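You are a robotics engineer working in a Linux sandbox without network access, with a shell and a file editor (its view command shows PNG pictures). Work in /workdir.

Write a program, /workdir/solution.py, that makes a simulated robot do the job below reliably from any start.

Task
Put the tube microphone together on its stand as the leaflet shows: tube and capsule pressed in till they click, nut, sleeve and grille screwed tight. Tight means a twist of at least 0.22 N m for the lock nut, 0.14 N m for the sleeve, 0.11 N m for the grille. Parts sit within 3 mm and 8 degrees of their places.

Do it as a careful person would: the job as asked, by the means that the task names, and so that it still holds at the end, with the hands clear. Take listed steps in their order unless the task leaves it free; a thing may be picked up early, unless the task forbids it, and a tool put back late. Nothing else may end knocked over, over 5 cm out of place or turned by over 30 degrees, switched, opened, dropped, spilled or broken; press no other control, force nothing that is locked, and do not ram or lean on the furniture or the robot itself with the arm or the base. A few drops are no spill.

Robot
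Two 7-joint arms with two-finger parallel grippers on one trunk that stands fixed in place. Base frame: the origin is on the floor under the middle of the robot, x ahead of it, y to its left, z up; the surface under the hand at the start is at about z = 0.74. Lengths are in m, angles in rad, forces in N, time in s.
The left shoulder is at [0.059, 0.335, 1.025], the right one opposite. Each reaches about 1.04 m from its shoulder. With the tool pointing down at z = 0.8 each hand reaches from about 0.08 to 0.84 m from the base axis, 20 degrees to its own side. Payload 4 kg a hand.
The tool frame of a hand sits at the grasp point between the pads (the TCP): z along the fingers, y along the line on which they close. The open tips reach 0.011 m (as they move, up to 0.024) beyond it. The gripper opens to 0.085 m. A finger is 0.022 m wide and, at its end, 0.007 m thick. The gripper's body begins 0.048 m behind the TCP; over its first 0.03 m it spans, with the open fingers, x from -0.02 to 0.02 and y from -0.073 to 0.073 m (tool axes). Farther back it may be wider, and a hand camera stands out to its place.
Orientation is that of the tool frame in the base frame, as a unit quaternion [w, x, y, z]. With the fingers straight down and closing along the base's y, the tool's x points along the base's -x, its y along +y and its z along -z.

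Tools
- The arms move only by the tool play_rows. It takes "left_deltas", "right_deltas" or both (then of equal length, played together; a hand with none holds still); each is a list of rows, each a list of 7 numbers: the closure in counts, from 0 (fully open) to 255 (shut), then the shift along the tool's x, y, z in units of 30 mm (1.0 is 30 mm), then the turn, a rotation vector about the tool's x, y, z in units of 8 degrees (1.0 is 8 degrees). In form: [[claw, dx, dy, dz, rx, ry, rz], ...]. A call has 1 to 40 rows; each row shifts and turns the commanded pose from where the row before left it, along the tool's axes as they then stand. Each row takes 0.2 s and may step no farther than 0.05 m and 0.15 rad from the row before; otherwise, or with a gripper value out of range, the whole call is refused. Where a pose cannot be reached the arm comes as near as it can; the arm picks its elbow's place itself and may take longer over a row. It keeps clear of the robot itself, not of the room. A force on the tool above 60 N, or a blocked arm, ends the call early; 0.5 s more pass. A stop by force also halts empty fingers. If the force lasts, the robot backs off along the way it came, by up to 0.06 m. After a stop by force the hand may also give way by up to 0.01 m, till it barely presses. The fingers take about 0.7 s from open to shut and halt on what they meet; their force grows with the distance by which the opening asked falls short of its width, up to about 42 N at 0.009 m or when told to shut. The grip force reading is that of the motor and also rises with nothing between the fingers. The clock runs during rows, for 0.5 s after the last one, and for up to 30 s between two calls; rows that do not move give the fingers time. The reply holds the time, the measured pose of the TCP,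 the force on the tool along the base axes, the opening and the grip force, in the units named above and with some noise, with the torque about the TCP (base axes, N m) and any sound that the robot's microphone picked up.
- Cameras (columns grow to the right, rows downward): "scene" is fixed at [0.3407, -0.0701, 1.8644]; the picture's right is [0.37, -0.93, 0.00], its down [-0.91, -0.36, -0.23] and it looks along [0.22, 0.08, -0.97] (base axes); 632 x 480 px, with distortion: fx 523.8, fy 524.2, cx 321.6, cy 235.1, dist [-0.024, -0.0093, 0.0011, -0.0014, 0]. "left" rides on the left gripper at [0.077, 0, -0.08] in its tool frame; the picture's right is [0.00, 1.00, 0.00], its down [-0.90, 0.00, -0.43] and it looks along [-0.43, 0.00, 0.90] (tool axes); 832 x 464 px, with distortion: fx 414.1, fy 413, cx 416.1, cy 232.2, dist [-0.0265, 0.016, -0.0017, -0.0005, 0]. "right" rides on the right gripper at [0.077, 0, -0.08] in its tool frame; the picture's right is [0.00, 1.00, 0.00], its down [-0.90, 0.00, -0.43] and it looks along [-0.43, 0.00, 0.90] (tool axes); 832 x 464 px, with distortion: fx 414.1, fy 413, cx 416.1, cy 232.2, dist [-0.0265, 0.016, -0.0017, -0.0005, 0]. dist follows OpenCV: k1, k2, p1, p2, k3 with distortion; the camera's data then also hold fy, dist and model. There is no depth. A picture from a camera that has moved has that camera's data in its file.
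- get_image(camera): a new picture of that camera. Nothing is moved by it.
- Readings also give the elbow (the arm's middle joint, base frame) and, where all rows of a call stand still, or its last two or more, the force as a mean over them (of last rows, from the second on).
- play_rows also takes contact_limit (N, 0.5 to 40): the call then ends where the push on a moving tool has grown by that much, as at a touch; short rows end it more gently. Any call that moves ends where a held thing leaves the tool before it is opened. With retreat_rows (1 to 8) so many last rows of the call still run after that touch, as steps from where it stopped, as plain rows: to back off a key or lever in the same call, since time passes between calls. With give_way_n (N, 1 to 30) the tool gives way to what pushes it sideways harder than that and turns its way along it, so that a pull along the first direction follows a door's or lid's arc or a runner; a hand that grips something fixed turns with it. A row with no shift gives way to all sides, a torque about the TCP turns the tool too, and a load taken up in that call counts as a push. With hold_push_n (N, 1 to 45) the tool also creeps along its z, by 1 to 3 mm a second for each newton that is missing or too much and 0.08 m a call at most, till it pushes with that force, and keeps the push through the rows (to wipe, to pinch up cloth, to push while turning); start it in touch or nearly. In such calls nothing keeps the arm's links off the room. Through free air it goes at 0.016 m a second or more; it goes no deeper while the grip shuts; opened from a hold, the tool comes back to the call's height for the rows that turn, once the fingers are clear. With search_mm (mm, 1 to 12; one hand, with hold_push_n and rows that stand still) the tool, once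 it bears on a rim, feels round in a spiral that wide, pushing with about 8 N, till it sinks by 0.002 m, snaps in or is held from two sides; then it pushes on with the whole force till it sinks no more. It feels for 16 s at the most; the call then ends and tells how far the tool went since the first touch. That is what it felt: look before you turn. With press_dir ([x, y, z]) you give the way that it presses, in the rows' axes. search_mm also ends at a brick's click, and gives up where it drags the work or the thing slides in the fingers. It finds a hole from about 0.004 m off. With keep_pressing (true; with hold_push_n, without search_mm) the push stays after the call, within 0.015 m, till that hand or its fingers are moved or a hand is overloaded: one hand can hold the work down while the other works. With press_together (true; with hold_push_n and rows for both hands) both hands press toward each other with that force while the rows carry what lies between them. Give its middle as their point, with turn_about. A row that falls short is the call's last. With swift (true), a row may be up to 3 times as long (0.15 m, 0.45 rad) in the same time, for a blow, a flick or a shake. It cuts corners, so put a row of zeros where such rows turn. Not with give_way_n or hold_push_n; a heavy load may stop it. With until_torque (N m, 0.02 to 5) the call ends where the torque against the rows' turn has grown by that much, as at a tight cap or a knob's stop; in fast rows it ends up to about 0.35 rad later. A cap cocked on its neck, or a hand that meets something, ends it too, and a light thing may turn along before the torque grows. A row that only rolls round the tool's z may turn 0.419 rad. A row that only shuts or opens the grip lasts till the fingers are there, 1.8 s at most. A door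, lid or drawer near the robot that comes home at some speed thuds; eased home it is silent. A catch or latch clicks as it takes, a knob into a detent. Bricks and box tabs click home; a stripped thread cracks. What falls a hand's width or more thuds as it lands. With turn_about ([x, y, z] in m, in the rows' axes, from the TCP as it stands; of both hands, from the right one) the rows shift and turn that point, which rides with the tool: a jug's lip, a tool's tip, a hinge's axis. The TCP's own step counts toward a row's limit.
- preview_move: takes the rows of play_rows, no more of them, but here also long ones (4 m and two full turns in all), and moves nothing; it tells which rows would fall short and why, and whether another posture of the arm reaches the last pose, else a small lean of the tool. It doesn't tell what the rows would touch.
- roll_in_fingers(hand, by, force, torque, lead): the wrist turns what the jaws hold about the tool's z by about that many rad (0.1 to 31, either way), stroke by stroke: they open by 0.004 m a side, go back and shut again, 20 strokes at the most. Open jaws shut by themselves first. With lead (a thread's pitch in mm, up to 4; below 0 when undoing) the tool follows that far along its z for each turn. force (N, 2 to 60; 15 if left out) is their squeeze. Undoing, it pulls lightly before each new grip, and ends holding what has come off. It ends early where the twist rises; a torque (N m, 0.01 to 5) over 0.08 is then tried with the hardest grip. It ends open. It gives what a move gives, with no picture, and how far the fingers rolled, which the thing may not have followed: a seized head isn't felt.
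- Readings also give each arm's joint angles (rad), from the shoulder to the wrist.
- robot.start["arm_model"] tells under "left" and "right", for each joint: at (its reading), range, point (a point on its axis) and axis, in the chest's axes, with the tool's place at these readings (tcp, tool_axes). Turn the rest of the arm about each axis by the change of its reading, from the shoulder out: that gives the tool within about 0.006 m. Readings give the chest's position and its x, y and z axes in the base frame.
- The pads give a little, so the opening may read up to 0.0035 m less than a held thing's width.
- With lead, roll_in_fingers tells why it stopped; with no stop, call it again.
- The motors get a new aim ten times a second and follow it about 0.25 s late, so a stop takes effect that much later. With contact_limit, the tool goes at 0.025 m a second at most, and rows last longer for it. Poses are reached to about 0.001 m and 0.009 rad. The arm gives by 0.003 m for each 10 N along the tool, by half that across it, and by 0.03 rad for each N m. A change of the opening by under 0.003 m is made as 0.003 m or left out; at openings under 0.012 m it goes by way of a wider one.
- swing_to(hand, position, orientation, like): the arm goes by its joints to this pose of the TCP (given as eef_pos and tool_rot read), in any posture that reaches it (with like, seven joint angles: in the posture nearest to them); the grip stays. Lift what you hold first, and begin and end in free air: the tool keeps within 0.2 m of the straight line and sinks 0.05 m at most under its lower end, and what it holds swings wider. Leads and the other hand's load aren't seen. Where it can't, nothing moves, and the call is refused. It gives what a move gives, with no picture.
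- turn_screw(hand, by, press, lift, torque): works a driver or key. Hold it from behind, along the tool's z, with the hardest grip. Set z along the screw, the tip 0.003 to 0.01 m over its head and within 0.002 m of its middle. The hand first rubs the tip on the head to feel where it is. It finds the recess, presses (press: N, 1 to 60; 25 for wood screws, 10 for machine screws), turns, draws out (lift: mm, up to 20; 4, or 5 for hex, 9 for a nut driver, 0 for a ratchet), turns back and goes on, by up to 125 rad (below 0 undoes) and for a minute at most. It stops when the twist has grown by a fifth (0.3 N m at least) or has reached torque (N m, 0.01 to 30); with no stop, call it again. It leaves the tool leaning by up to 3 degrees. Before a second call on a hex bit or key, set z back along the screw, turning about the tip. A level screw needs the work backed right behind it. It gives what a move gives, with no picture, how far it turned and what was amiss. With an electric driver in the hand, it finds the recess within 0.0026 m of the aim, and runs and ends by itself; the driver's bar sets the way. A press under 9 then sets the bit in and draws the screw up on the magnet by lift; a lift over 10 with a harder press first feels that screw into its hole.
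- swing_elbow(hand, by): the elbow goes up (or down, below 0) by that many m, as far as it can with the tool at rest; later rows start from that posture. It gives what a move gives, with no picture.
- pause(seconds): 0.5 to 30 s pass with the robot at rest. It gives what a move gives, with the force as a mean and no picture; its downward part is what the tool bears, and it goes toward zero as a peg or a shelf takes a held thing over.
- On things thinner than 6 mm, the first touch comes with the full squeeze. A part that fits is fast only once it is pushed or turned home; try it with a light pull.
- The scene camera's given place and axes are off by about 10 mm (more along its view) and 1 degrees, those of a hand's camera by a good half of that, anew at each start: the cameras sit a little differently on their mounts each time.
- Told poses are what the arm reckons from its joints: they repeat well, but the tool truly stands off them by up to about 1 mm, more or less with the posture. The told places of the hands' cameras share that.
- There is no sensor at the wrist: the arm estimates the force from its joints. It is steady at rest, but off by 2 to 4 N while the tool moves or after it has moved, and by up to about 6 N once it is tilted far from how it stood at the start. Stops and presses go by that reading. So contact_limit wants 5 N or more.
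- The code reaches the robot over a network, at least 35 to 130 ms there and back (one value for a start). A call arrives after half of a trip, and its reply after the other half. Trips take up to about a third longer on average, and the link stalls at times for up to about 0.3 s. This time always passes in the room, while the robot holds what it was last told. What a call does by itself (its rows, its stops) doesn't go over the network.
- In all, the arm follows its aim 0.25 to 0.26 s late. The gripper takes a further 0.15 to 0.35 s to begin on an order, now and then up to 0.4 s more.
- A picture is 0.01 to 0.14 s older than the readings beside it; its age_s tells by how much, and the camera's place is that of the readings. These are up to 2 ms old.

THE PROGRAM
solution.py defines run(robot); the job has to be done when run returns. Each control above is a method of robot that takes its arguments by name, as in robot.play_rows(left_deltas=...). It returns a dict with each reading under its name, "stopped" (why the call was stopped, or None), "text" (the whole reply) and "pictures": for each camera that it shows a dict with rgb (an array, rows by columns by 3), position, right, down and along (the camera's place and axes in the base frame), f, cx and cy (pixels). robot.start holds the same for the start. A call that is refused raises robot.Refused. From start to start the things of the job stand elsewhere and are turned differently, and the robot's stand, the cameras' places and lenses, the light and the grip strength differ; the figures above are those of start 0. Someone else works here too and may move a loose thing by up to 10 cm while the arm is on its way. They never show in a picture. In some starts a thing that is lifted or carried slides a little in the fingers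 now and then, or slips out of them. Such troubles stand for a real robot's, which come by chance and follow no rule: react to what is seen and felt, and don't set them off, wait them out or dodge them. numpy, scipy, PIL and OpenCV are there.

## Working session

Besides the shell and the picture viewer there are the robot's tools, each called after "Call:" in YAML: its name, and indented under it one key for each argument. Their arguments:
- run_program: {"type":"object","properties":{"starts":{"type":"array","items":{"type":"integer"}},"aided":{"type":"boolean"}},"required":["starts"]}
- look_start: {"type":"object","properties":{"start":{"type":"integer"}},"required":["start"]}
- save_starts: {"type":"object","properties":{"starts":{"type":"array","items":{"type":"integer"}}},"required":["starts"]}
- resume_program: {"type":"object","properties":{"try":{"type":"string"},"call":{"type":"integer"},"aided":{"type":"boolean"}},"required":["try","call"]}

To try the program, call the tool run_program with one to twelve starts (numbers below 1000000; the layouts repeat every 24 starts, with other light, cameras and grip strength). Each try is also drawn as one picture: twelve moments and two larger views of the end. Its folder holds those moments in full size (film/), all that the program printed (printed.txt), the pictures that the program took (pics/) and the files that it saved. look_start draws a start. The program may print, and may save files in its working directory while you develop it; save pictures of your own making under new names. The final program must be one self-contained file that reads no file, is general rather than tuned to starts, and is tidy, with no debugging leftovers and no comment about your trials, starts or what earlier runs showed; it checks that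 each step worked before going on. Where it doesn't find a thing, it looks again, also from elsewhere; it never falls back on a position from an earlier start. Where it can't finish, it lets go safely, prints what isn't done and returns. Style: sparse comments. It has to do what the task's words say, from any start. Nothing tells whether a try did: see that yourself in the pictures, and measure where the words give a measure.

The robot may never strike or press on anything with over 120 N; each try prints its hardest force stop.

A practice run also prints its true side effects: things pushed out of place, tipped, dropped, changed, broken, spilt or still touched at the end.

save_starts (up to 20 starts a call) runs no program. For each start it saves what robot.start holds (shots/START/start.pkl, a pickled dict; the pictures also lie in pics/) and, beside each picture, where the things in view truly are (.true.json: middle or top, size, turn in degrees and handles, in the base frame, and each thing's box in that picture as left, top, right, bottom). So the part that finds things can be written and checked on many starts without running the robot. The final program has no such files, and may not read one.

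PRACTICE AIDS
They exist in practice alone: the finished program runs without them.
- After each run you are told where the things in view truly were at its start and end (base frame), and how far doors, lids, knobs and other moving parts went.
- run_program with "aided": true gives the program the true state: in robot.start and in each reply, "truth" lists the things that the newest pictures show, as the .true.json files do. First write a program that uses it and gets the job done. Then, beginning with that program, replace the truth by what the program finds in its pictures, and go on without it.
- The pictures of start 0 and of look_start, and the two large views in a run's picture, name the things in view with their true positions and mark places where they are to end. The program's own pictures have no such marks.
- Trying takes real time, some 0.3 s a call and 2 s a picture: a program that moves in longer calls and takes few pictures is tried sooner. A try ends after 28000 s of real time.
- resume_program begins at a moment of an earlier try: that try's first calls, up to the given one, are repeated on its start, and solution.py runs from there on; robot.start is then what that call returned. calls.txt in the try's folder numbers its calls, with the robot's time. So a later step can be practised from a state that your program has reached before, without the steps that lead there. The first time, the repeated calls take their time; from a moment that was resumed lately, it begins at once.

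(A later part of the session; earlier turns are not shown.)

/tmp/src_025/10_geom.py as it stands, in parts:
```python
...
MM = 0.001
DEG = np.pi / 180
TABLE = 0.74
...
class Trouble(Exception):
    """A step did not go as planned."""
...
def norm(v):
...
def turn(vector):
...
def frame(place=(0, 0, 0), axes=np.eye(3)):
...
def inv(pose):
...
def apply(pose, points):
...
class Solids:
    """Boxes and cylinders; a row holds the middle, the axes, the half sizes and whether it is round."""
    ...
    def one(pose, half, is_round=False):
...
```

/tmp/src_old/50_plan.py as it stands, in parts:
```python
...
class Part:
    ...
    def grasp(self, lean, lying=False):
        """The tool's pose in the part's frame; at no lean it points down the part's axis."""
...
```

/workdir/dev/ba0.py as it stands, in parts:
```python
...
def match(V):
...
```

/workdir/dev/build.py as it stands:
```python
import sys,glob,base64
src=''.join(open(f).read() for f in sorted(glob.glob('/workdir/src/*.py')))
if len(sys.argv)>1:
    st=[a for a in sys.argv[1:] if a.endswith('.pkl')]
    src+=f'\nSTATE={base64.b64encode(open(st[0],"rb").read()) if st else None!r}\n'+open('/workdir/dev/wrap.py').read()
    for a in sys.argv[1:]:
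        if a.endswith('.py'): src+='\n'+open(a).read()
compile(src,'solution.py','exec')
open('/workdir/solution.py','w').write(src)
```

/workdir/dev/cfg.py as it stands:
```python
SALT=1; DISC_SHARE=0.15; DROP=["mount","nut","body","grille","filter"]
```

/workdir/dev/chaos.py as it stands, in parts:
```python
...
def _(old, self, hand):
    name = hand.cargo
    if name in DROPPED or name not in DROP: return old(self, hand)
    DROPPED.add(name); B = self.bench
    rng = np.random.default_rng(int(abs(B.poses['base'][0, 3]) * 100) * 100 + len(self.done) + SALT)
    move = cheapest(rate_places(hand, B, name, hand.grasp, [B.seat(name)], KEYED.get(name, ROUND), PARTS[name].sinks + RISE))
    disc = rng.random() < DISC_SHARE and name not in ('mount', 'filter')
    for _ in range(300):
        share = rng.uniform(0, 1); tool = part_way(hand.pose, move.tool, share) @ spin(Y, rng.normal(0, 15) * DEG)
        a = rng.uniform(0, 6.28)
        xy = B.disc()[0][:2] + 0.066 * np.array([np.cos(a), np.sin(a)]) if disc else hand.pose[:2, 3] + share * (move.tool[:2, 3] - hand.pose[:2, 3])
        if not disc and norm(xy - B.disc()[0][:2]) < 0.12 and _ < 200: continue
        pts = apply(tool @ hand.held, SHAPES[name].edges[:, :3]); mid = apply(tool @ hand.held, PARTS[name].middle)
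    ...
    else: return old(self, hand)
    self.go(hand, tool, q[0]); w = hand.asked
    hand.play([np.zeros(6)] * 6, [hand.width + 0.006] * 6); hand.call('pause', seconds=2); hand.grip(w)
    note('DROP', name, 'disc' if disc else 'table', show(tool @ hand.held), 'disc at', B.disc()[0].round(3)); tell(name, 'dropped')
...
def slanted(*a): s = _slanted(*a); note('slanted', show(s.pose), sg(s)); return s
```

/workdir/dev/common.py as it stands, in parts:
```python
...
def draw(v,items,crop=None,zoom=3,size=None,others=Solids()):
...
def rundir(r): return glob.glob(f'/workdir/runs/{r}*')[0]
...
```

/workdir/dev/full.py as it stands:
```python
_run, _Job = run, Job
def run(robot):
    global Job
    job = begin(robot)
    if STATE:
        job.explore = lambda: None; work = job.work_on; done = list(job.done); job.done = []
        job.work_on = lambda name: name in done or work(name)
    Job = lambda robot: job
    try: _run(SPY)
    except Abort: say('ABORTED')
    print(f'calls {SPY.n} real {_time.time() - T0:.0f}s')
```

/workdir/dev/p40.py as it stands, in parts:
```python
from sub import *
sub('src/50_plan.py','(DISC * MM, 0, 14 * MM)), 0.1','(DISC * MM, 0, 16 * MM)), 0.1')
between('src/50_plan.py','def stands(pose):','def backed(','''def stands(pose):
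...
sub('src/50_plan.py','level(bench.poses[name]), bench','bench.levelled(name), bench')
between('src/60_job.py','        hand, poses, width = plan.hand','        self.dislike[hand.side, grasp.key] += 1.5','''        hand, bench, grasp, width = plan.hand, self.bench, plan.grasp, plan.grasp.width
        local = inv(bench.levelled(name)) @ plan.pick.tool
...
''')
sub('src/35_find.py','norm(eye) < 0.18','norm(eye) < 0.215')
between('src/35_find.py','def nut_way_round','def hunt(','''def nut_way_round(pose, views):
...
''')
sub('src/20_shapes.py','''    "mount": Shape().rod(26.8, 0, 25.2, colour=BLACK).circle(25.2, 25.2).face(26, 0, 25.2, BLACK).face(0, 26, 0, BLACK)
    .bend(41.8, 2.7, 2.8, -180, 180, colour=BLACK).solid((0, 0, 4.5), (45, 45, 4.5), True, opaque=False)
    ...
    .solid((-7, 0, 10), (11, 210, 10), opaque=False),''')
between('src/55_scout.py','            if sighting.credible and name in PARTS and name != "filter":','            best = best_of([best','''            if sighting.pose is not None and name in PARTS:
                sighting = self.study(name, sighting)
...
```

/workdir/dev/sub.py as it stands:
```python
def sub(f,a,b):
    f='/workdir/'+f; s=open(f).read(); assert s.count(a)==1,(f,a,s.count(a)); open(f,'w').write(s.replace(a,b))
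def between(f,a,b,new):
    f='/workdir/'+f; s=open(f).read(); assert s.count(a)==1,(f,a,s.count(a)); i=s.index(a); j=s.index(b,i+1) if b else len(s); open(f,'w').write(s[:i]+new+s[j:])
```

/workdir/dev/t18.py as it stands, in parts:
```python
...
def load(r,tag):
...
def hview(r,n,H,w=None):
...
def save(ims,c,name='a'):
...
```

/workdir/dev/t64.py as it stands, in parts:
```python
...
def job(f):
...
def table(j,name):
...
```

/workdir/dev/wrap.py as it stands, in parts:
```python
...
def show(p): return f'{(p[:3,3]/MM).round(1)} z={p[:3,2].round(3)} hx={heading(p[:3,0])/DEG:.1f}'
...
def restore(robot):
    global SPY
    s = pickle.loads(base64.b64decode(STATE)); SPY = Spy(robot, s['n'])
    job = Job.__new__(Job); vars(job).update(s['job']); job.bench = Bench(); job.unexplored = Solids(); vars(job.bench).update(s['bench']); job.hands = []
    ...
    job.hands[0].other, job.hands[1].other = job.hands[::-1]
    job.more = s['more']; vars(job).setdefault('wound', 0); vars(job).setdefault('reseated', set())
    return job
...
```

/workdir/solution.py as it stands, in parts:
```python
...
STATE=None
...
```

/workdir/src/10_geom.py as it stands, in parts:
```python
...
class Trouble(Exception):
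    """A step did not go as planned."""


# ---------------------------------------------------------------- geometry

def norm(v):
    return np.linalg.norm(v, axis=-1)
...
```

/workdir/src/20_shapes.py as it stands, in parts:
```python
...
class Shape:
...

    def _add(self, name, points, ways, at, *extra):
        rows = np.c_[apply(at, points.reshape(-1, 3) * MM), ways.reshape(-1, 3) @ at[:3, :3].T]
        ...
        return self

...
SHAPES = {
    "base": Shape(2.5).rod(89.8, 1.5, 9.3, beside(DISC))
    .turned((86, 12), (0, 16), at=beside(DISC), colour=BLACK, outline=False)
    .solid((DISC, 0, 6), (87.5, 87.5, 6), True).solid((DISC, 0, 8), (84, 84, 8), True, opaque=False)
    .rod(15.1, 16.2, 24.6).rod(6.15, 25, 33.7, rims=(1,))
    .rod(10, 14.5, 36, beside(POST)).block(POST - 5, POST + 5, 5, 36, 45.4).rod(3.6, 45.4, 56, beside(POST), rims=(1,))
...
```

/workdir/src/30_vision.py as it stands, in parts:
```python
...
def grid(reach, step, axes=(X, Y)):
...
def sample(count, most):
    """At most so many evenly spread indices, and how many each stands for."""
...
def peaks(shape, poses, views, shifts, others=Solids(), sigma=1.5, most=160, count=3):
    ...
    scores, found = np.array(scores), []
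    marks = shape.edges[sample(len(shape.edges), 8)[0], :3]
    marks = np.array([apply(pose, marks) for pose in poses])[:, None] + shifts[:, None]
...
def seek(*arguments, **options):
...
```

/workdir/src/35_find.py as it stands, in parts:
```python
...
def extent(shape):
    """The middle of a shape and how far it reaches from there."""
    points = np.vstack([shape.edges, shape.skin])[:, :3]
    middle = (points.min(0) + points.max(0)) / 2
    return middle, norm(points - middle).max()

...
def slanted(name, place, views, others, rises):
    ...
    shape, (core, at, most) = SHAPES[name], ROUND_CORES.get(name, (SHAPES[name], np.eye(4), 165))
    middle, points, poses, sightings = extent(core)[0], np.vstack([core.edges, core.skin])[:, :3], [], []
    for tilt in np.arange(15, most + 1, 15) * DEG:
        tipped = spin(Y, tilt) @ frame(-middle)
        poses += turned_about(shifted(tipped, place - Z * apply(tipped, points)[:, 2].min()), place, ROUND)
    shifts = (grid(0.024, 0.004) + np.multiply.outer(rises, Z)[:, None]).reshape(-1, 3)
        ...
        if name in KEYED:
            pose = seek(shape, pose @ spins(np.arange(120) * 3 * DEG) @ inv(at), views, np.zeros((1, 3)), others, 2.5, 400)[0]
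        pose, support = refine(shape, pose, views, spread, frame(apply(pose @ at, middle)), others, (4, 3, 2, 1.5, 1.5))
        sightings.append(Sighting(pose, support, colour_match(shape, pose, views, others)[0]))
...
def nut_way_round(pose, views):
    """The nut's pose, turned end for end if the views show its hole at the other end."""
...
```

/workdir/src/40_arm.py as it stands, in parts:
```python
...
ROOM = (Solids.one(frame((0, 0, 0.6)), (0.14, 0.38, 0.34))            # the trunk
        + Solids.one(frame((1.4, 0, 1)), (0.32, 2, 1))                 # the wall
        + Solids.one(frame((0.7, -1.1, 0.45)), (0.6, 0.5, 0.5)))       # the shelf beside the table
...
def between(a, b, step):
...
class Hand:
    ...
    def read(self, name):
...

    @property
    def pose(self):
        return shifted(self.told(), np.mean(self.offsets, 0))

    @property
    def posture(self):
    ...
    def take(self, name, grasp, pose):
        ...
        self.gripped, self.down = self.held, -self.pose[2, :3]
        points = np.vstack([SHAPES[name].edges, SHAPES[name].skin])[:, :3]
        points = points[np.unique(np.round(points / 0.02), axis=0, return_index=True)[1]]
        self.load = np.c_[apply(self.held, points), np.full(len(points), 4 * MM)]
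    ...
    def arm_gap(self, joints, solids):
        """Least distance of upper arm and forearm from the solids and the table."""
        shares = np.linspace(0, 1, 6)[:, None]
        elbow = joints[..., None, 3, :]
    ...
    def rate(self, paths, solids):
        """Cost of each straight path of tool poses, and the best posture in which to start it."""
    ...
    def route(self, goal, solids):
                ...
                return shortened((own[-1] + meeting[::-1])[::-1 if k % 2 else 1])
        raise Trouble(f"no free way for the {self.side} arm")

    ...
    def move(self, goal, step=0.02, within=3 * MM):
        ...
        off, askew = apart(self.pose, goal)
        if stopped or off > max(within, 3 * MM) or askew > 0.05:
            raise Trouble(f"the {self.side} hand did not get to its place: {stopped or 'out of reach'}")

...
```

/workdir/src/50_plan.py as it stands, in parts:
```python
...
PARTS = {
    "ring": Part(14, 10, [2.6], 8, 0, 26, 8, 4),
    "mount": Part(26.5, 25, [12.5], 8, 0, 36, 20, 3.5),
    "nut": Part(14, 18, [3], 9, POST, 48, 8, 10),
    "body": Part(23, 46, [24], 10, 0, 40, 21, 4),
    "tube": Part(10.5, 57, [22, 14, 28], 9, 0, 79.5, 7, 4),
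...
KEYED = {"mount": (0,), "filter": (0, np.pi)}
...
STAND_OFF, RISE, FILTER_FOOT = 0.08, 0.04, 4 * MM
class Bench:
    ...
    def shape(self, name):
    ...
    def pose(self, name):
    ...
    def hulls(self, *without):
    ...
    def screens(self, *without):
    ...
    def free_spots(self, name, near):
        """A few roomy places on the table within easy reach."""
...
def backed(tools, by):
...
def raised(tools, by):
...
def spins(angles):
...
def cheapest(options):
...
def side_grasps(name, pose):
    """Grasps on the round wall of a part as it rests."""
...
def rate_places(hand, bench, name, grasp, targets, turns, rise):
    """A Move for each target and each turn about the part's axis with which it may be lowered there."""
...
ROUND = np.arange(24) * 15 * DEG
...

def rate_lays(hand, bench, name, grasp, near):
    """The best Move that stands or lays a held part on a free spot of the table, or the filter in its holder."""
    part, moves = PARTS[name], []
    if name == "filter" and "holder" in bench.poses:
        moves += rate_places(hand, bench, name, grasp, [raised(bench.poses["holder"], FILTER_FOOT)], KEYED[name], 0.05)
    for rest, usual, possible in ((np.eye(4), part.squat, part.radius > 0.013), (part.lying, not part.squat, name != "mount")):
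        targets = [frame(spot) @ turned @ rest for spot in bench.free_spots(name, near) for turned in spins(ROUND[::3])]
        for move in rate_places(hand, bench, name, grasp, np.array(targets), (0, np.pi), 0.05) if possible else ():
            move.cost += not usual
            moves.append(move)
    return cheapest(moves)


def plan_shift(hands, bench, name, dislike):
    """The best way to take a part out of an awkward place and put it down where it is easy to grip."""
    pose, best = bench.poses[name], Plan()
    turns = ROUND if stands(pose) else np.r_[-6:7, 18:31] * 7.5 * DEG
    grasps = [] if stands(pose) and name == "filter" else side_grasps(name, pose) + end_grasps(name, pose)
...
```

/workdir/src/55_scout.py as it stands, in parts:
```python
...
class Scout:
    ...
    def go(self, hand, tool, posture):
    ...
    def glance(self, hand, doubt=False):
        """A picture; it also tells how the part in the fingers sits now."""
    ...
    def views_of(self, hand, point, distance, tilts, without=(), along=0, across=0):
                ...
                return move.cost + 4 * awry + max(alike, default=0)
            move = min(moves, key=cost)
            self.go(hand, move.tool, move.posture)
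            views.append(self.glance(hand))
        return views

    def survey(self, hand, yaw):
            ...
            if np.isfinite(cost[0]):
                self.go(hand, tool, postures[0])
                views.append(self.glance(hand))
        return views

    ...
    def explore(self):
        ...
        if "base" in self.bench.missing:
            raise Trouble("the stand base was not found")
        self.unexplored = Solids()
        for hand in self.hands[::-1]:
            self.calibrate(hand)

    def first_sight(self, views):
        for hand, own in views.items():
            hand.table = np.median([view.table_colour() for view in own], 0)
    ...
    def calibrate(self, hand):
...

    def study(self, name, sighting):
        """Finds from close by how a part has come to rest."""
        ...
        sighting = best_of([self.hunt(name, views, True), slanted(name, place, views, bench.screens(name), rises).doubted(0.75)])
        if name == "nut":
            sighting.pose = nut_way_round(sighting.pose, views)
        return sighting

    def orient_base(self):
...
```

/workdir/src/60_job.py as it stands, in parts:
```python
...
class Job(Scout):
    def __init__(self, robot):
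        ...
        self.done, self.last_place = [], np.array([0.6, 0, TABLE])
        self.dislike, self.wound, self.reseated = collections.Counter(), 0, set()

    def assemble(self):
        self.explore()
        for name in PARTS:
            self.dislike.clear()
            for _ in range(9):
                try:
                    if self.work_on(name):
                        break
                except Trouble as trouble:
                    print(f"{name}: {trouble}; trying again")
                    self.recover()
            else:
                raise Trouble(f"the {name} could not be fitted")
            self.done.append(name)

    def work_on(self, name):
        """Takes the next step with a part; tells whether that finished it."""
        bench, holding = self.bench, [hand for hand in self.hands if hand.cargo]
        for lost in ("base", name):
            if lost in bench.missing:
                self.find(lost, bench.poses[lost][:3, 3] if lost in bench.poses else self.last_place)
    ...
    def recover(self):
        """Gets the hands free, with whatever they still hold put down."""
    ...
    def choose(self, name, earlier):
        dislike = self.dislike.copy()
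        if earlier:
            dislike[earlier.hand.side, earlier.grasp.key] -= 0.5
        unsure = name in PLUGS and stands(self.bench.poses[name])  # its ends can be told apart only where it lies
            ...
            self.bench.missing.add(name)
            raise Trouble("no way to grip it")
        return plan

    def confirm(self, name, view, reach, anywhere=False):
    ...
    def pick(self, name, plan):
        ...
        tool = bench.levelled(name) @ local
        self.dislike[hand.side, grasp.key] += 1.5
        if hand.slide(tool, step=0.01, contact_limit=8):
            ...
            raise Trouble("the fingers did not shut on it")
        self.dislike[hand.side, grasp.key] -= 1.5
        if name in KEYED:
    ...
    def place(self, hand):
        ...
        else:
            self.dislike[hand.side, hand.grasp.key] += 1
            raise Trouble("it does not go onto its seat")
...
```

```bash
cd /workdir/dev; cat > p41.py <<'E'
from sub import *
sub('src/10_geom.py','''    """A step did not go as planned."""
''','''    """A step did not go as planned."""


class Unreachable(Trouble):
    """An arm has no way to a pose."""
''')
sub('src/20_shapes.py','''    def _add(self, name''','''    @property
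    def points(self):
        return np.vstack([self.edges, self.skin])[:, :3]

    def _add(self, name''')
sub('src/30_vision.py','marks = shape.edges[sample(len(shape.edges), 8)[0], :3]','marks = (shape.edges if len(shape.edges) else shape.skin)[:, :3]\n    marks = marks[sample(len(marks), 8)[0]]')
sub('src/35_find.py','''    points = np.vstack([shape.edges, shape.skin])[:, :3]
    middle = (points.min(0) + points.max(0)) / 2
    return middle, norm(points - middle).max()''','''    middle = (shape.points.min(0) + shape.points.max(0)) / 2
    return middle, norm(shape.points - middle).max()''')
sub('src/35_find.py','middle, points, poses, sightings = extent(core)[0], np.vstack([core.edges, core.skin])[:, :3], [], []','middle, poses, sightings = extent(core)[0], [], []')
sub('src/35_find.py','apply(tipped, points)[:, 2]','apply(tipped, core.points)[:, 2]')
sub('src/40_arm.py','''        points = np.vstack([SHAPES[name].edges, SHAPES[name].skin])[:, :3]
''','''        points = SHAPES[name].points
''')
sub('src/40_arm.py','''        """Least distance of upper arm and forearm from the solids and the table."""
''','''        """Least distance of upper arm and forearm from the solids, the other shoulder and the table."""
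        solids += Solids.one(frame(self.other.chain.shoulder + 0.1 * Z), (0.11, 0.11, 0.22), True)
''')
sub('src/40_arm.py','raise Trouble(f"no free way','raise Unreachable(f"no free way')
sub('src/40_arm.py','''        if stopped or off > max(within, 3 * MM) or askew > 0.05:
            raise Trouble(f"the {self.side} hand did not get to its place: {stopped or 'out of reach'}")''','''        if stopped:
            raise Trouble(f"the {self.side} hand did not get to its place: {stopped}")
        if off > max(within, 3 * MM) or askew > 0.05:
            raise Unreachable(f"the {self.side} hand cannot reach its place")''')
sub('src/55_scout.py','''            move = min(moves, key=cost)
            self.go(hand, move.tool, move.posture)
            views.append(self.glance(hand))
        return views
''','''            for move in sorted(moves, key=cost)[:15:5]:
                with contextlib.suppress(Unreachable):
                    self.go(hand, move.tool, move.posture)
                    views.append(self.glance(hand))
                    break
        return views
''')
sub('src/55_scout.py','''                self.go(hand, tool, postures[0])
                views.append(self.glance(hand))
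''','''                with contextlib.suppress(Unreachable):
                    self.go(hand, tool, postures[0])
                    views.append(self.glance(hand))
''')
sub('src/55_scout.py','raise Trouble("the stand base was not found")','raise LookupError("the stand base was not found")')
between('src/50_plan.py','def rate_lays','def plan_shift','''def rate_lays(hand, bench, name, grasp, near):
    """The best Move that stands or lays a held part where it is easy to take again, or the filter in its holder."""
    part, moves, others = PARTS[name], [], bench.hulls(name) + ROOM
    if name == "filter" and "holder" in bench.poses:
        moves += rate_places(hand, bench, name, grasp, [raised(bench.poses["holder"], FILTER_FOOT)], KEYED[name], 0.05)
    for rest, usual, possible in ((np.eye(4), part.squat, part.radius > 0.013), (part.lying, not part.squat, name != "mount")):
        if possible:
            targets = np.array([frame(spot) @ turned @ rest for spot in bench.free_spots(name, near) for turned in spins(ROUND[::3])])
            tools = targets @ side_grasps(name, rest)[0].tool
            again = np.min([arm.rate(np.stack([backed(tools, STAND_OFF), tools], 1), others)[0] for arm in (hand, hand.other)], 0)
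            for move, more in zip(rate_places(hand, bench, name, grasp, targets, (0, np.pi), 0.05), np.repeat(again, 2)):
                move.cost += 0.5 * min(more, 6) + (not usual)
                moves.append(move)
    return cheapest(moves)


''')
between('src/60_job.py','    def assemble(self):','    def work_on','''    def assemble(self):
        self.persist("survey", self.explore)
        for name in PARTS:
            self.dislike.clear()
            self.persist(name, lambda: self.work_on(name))
            self.done.append(name)

    def persist(self, title, step):
        """Takes a step until it tells that it is done, and gets the hands free after each trouble."""
        for _ in range(12):
            try:
                if step():
                    return
            except Trouble as trouble:
                print(f"{title}: {trouble}; trying again")
                self.dislike[self.choice] += 1.5 * isinstance(trouble, Unreachable)
                self.recover()
        raise Trouble(f"no success with the {title}")

''')
sub('src/55_scout.py','''            self.calibrate(hand)

    def first_sight''','''            self.calibrate(hand)
        return True

    def first_sight''')
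sub('src/60_job.py','self.dislike, self.wound, self.reseated = collections.Counter(), 0, set()','self.dislike, self.choice, self.wound, self.reseated = collections.Counter(), None, 0, set()')
sub('src/60_job.py','''        if earlier:
            dislike[earlier.hand.side, earlier.grasp.key] -= 0.5''','''        if earlier:
            dislike[self.choice] -= 0.5''')
sub('src/60_job.py','''            raise Trouble("no way to grip it")
''','''            raise Trouble("no way to grip it")
        self.choice = plan.hand.side, plan.grasp.key
''')
sub('src/60_job.py','self.dislike[hand.side, grasp.key] += 1.5','self.dislike[self.choice] += 1.5')
sub('src/60_job.py','self.dislike[hand.side, grasp.key] -= 1.5','self.dislike[self.choice] -= 1.5 if plan.place else 1')
sub('src/60_job.py','self.dislike[hand.side, hand.grasp.key] += 1','self.dislike[self.choice] += 1')
sub('dev/full.py','job.explore = lambda: None','job.explore = lambda: True')
sub('dev/wrap.py',"vars(job).setdefault('wound', 0);","vars(job).setdefault('wound', 0); vars(job).setdefault('choice', None);")
sub('dev/chaos.py','[hand.width + 0.006] * 6','[hand.width + (0.07 if name == "filter" else 0.006)] * 6')
E
python3 p41.py; python3 t64.py | head -8
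cat > t65.py <<'E'
from t64 import *
ims=[]
for r in ('034_start257','034_start259','034_start262','034_start264'):
    j=job(sorted(glob.glob(f'/workdir/runs/{r}/state_*filter.pkl'))[-1]); b=j.bench; _,H=load(r,'filter'); b.missing.add('filter')
    N=[int(l.split()[0][1:]) for l in open(rundir(r)+'/log.txt') if l.startswith('#') and 'get_image' in l]
    L=open(rundir(r)+'/log.txt').read().split('\n'); k=max(i for i,l in enumerate(L) if l.startswith('  hunt filter')); k0=[i for i,l in enumerate(L) if l.startswith('  hunt filter')][-2]
    ns=[int(l.split()[0][1:]) for l in L[k0:k] if l.startswith('#') and 'get_image' in l]
    import re
    m=re.match(r'  hunt filter \[([^]]*)\] z=\[([^]]*)\]',L[k0]); p=np.array(m[1].split(),float)*MM+0.1657*np.array(m[2].split(),float)
    V=[hview(r,n,H,0.036) for n in ns]; t=time.time()
    x=slanted('filter',np.r_[p[:2],TABLE],V,b.screens('filter'),np.arange(0,0.025,0.008)); print(r,ns,p,show(x.pose),round(x.support,2),round(x.colour,2),round(time.time()-t,1))
    ims+=[draw(v,[(SHAPES['filter'],x.pose)],crop=(0,-184,832,832),size=440,others=b.screens('filter'))[90:350] for v in V]
save(ims,4)
E
python3 t65.py
```

```text
(45, 0) 0.0 ('l', inf, 0.6, 0.5) ('r', inf, 0.5, 0.6)
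(-30, 0) 0.21 ('l', inf, 0.5, 0.4) ('r', inf, 0.5, 0.5)
(60, 0) 0.21 ('l', inf, 0.7, 0.5) ('r', inf, 0.6, 0.6)
(30, 0) 0.21 ('l', inf, 0.5, 0.5) ('r', inf, 0.5, 0.5)
(90, 0) 0.63 ('l', 0.2, inf, 1.4) ('r', inf, inf, inf)
(-45, 0) 0.7 ('l', inf, 0.5, 0.4) ('r', inf, 0.5, 0.7)
(45, 0) 0.8 ('l', inf, 0.6, 0.5) ('r', inf, 0.5, 0.6)
(-60, 0) 0.91 ('l', inf, 0.8, 1.5) ('r', inf, 2.2, 1.5)
034_start257 [500, 502] [ 0.5098 -0.1082  0.746 ] [601.39  67.44 761.69] z=[-0.453 -0.89  -0.042] hx=161.6 0.22 0.95 7.7
034_start259 [565, 567] [0.6753 0.244  0.7628] [679.8  208.43 963.33] z=[-0.054  0.049 -0.997] hx=-101.6 0.11 0.43 9.7
034_start262 [549, 552] [ 0.5226 -0.051   0.746 ] [683.29 -91.99 747.42] z=[-0.968  0.251 -0.01 ] hx=155.9 0.6 0.95 6.9
034_start264 [638, 640] [ 0.6456 -0.107   0.7634] [ 800.55 -167.    787.89] z=[-0.935  0.326 -0.141] hx=86.5 0.57 0.92 7.5
```

View /workdir/pics/a.png

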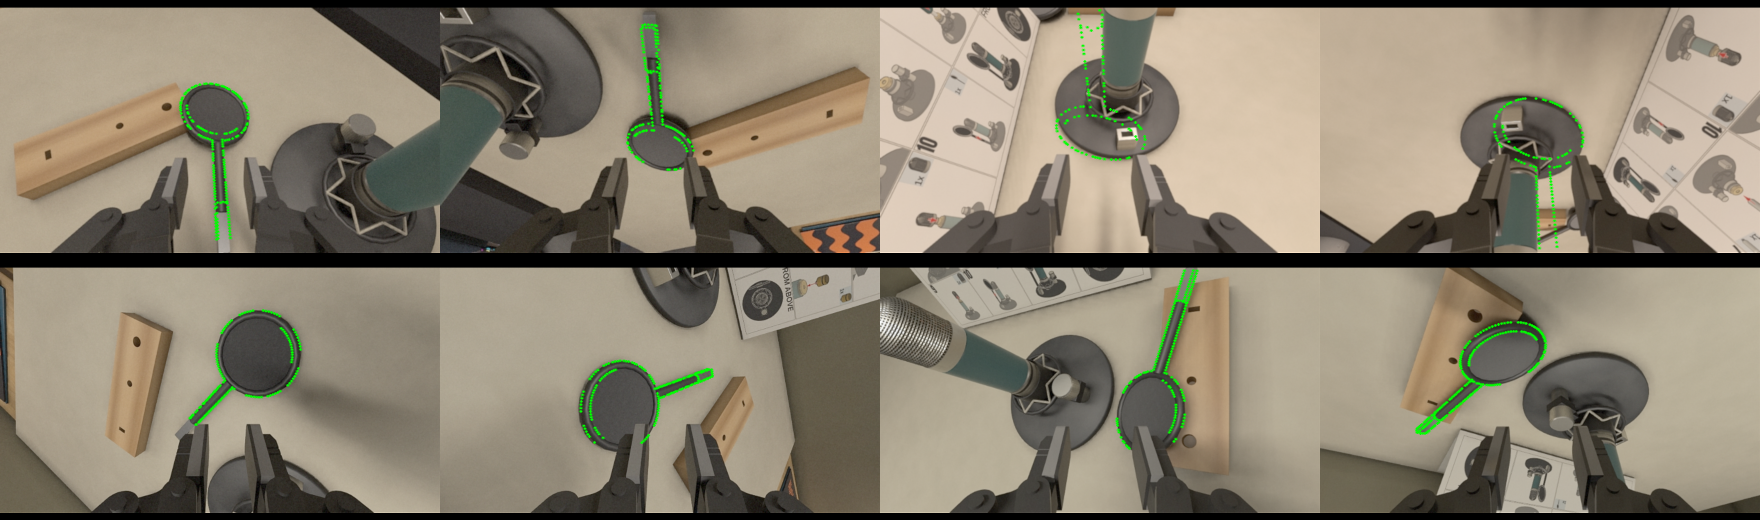

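```bash
cd /workdir/dev; cat > p42.py <<'E'
from sub import *
sub('src/35_find.py','''            pose = seek(shape, pose @ spins(np.arange(120) * 3 * DEG) @ inv(at), views, np.zeros((1, 3)), others, 2.5, 400)[0]
''','''            pose = seek(shape, pose @ spins(np.arange(120) * 3 * DEG) @ inv(at), views, np.zeros((1, 3)), others, 3, 400)[0]
            leans = [pose @ at @ frame(axes=turn(lean)) @ inv(at) for lean in grid(15 * DEG, 3 * DEG)]
            pose = seek(shape, leans, views, grid(4 * MM, 2 * MM, (X, Y, Z)), others, 2)[0]
''')
sub('src/55_scout.py','def study(self, name, sighting):','def study(self, name, sighting, again=True):')
sub('src/55_scout.py','''        if name == "nut":
            sighting.pose = nut_way_round(sighting.pose, views)
        return sighting
''','''        if again and sighting.credible and norm(apply(sighting.pose, part.middle) - middle) > 0.03:
            return self.study(name, sighting, False)
        if name == "nut" and sighting.credible:
            sighting.pose = nut_way_round(sighting.pose, views)
        return sighting
''')
E
python3 p42.py; python3 t65.py; python3 t63.py | grep slanted; ls ../runs/034_start2{57,59,62,64}/state*filter*
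```

```text
034_start257 [500, 502] [ 0.5098 -0.1082  0.746 ] [604.56  72.47 742.72] z=[-0.46  -0.884  0.081] hx=138.6 0.44 0.95 15.4
034_start259 [565, 567] [0.6753 0.244  0.7628] [741.39 229.33 946.01] z=[-0.454 -0.045 -0.89 ] hx=75.7 0.11 0.55 18.1
034_start262 [549, 552] [ 0.5226 -0.051   0.746 ] [683.28 -91.9  748.25] z=[-0.968  0.251 -0.018] hx=122.7 0.48 0.95 13.8
034_start264 [638, 640] [ 0.6456 -0.107   0.7634] [ 800.55 -167.    787.89] z=[-0.935  0.326 -0.141] hx=86.5 0.57 0.92 14.5
   slanted [668.98 224.8  760.45] z=[0.389 0.311 0.867] hx=-30.8 0.35 0.91 37.4
   slanted [669.04 224.93 761.04] z=[0.387 0.306 0.87 ] hx=-30.7 0.32 0.93 56.7
../runs/034_start257/state_463_filter.pkl
../runs/034_start257/state_488_filter.pkl
../runs/034_start257/state_493_filter.pkl
../runs/034_start259/state_528_filter.pkl
../runs/034_start259/state_551_filter.pkl
../runs/034_start259/state_556_filter.pkl
../runs/034_start262/state_522_filter.pkl
../runs/034_start262/state_542_filter.pkl
../runs/034_start264/state_601_filter.pkl
../runs/034_start264/state_627_filter.pkl
../runs/034_start264/state_632_filter.pkl
```

```bash
cd /workdir/dev; python3 - <<'E'
from sub import *
sub('dev/build.py','''{base64.b64encode(open(st[0],"rb").read()) if st else None!r}''','''{[base64.b64encode(open(f,"rb").read()) for f in st]!r}''')
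sub('dev/wrap.py',"s = pickle.loads(base64.b64decode(STATE)); SPY","s = min((pickle.loads(base64.b64decode(x)) for x in STATE), key=lambda s: sum(norm(h['aim'][:3, 3] - robot.start[h['side'] + '_eef_pos']) for h in s['hands'])); SPY")
E
cd ..; echo 'SALT=1; DISC_SHARE=0.15; DROP=["none"]' > dev/cfg.py; python3 dev/build.py runs/034_start257/state_493_filter.pkl runs/034_start259/state_556_filter.pkl runs/034_start262/state_542_filter.pkl runs/034_start264/state_632_filter.pkl dev/cfg.py dev/chaos.py dev/full.py; for s in 257:493 259:556 262:542 264:632; do grep -E "^ *${s#*:}\b" runs/034_start${s%:*}/calls.txt | cut -c1-100; done
```

```text
493 1478.3 s pause
556 1632.7 s pause
542 1514.9 s pause
632 1780.2 s pause
```

Call:
resume_program:
  try: "034_start262"
  call: 542
  aided: true

```text
start 262: the program ran to its end; ended at 1670 s after 54 calls; force stops 0; side effects: none; picture: runs/035_start262/film.png
truly, at the start (base frame, m): stand base middle [0.7, 0.07, 0.768], turned -82.0 degrees; rubber ring middle [0.588, 0.216, 0.745], turned 178.0 degrees; shock mount middle [0.539, 0.39, 0.751], turned -120.0 degrees; microphone body middle [0.703, 0.356, 0.763], turned 47.0 degrees; pop filter middle [0.73, -0.177, 0.851], turned -84.0 degrees; lock nut middle [0.68, 0.435, 0.749], turned 179.0 degrees; vacuum tube middle [0.582, -0.129, 0.751], turned 79.0 degrees; sleeve middle [0.488, -0.016, 0.763], turned -14.0 degrees; capsule middle [0.672, -0.266, 0.752], turned -106.0 degrees; grille middle [0.513, 0.173, 0.763], turned -136.0 degrees; parts holder middle [0.661, -0.185, 0.752], turned -84.0 degrees
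truly, at the end (base frame, m): stand base middle [0.701, 0.07, 0.768], turned -82.0 degrees; shock mount middle [0.704, 0.071, 0.787], turned -83.0 degrees; pop filter middle [0.628, 0.059, 0.865], turned 98.0 degrees; sleeve middle [0.689, 0.069, 0.861], turned -141.0 degrees; grille middle [0.689, 0.069, 0.925], turned 57.0 degrees
The microphone is assembled.
calls 595 real 1294s
```

Call:
resume_program:
  try: "034_start264"
  call: 632
  aided: true

```text
start 264: the program ran to its end; ended at 2840 s after 241 calls; force stops 0; side effects: mc body on the floor; mc filter is still touched; picture: runs/036_start264/film.png
truly, at the start (base frame, m): stand base middle [0.68, 0.024, 0.768], turned 169.0 degrees; rubber ring middle [0.588, 0.287, 0.745], turned -42.0 degrees; shock mount middle [0.707, 0.333, 0.751], turned -118.0 degrees; microphone body middle [0.872, 0.446, 0.763], turned 77.0 degrees; pop filter middle [0.763, -0.168, 0.851], turned -94.0 degrees; lock nut middle [0.572, 0.17, 0.749], turned 61.0 degrees; vacuum tube middle [0.52, -0.154, 0.75], turned 16.0 degrees; sleeve middle [0.694, -0.308, 0.763], turned 126.0 degrees; capsule middle [0.541, -0.2, 0.752], turned -109.0 degrees; grille middle [0.524, 0.059, 0.763], turned 101.0 degrees; parts holder middle [0.694, -0.163, 0.752], turned -94.0 degrees
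truly, at the end (base frame, m): 
filter: it is not where it was; trying again
filter: it has turned too far in the fingers; trying again
filter: the hand cannot bring it to its seat; trying again
filter: the hand cannot bring it to its seat; trying again
filter: the hand cannot bring it to its seat; trying again
filter: the hand cannot bring it to its seat; trying again
ABORTED
calls 873 real 3029s
```

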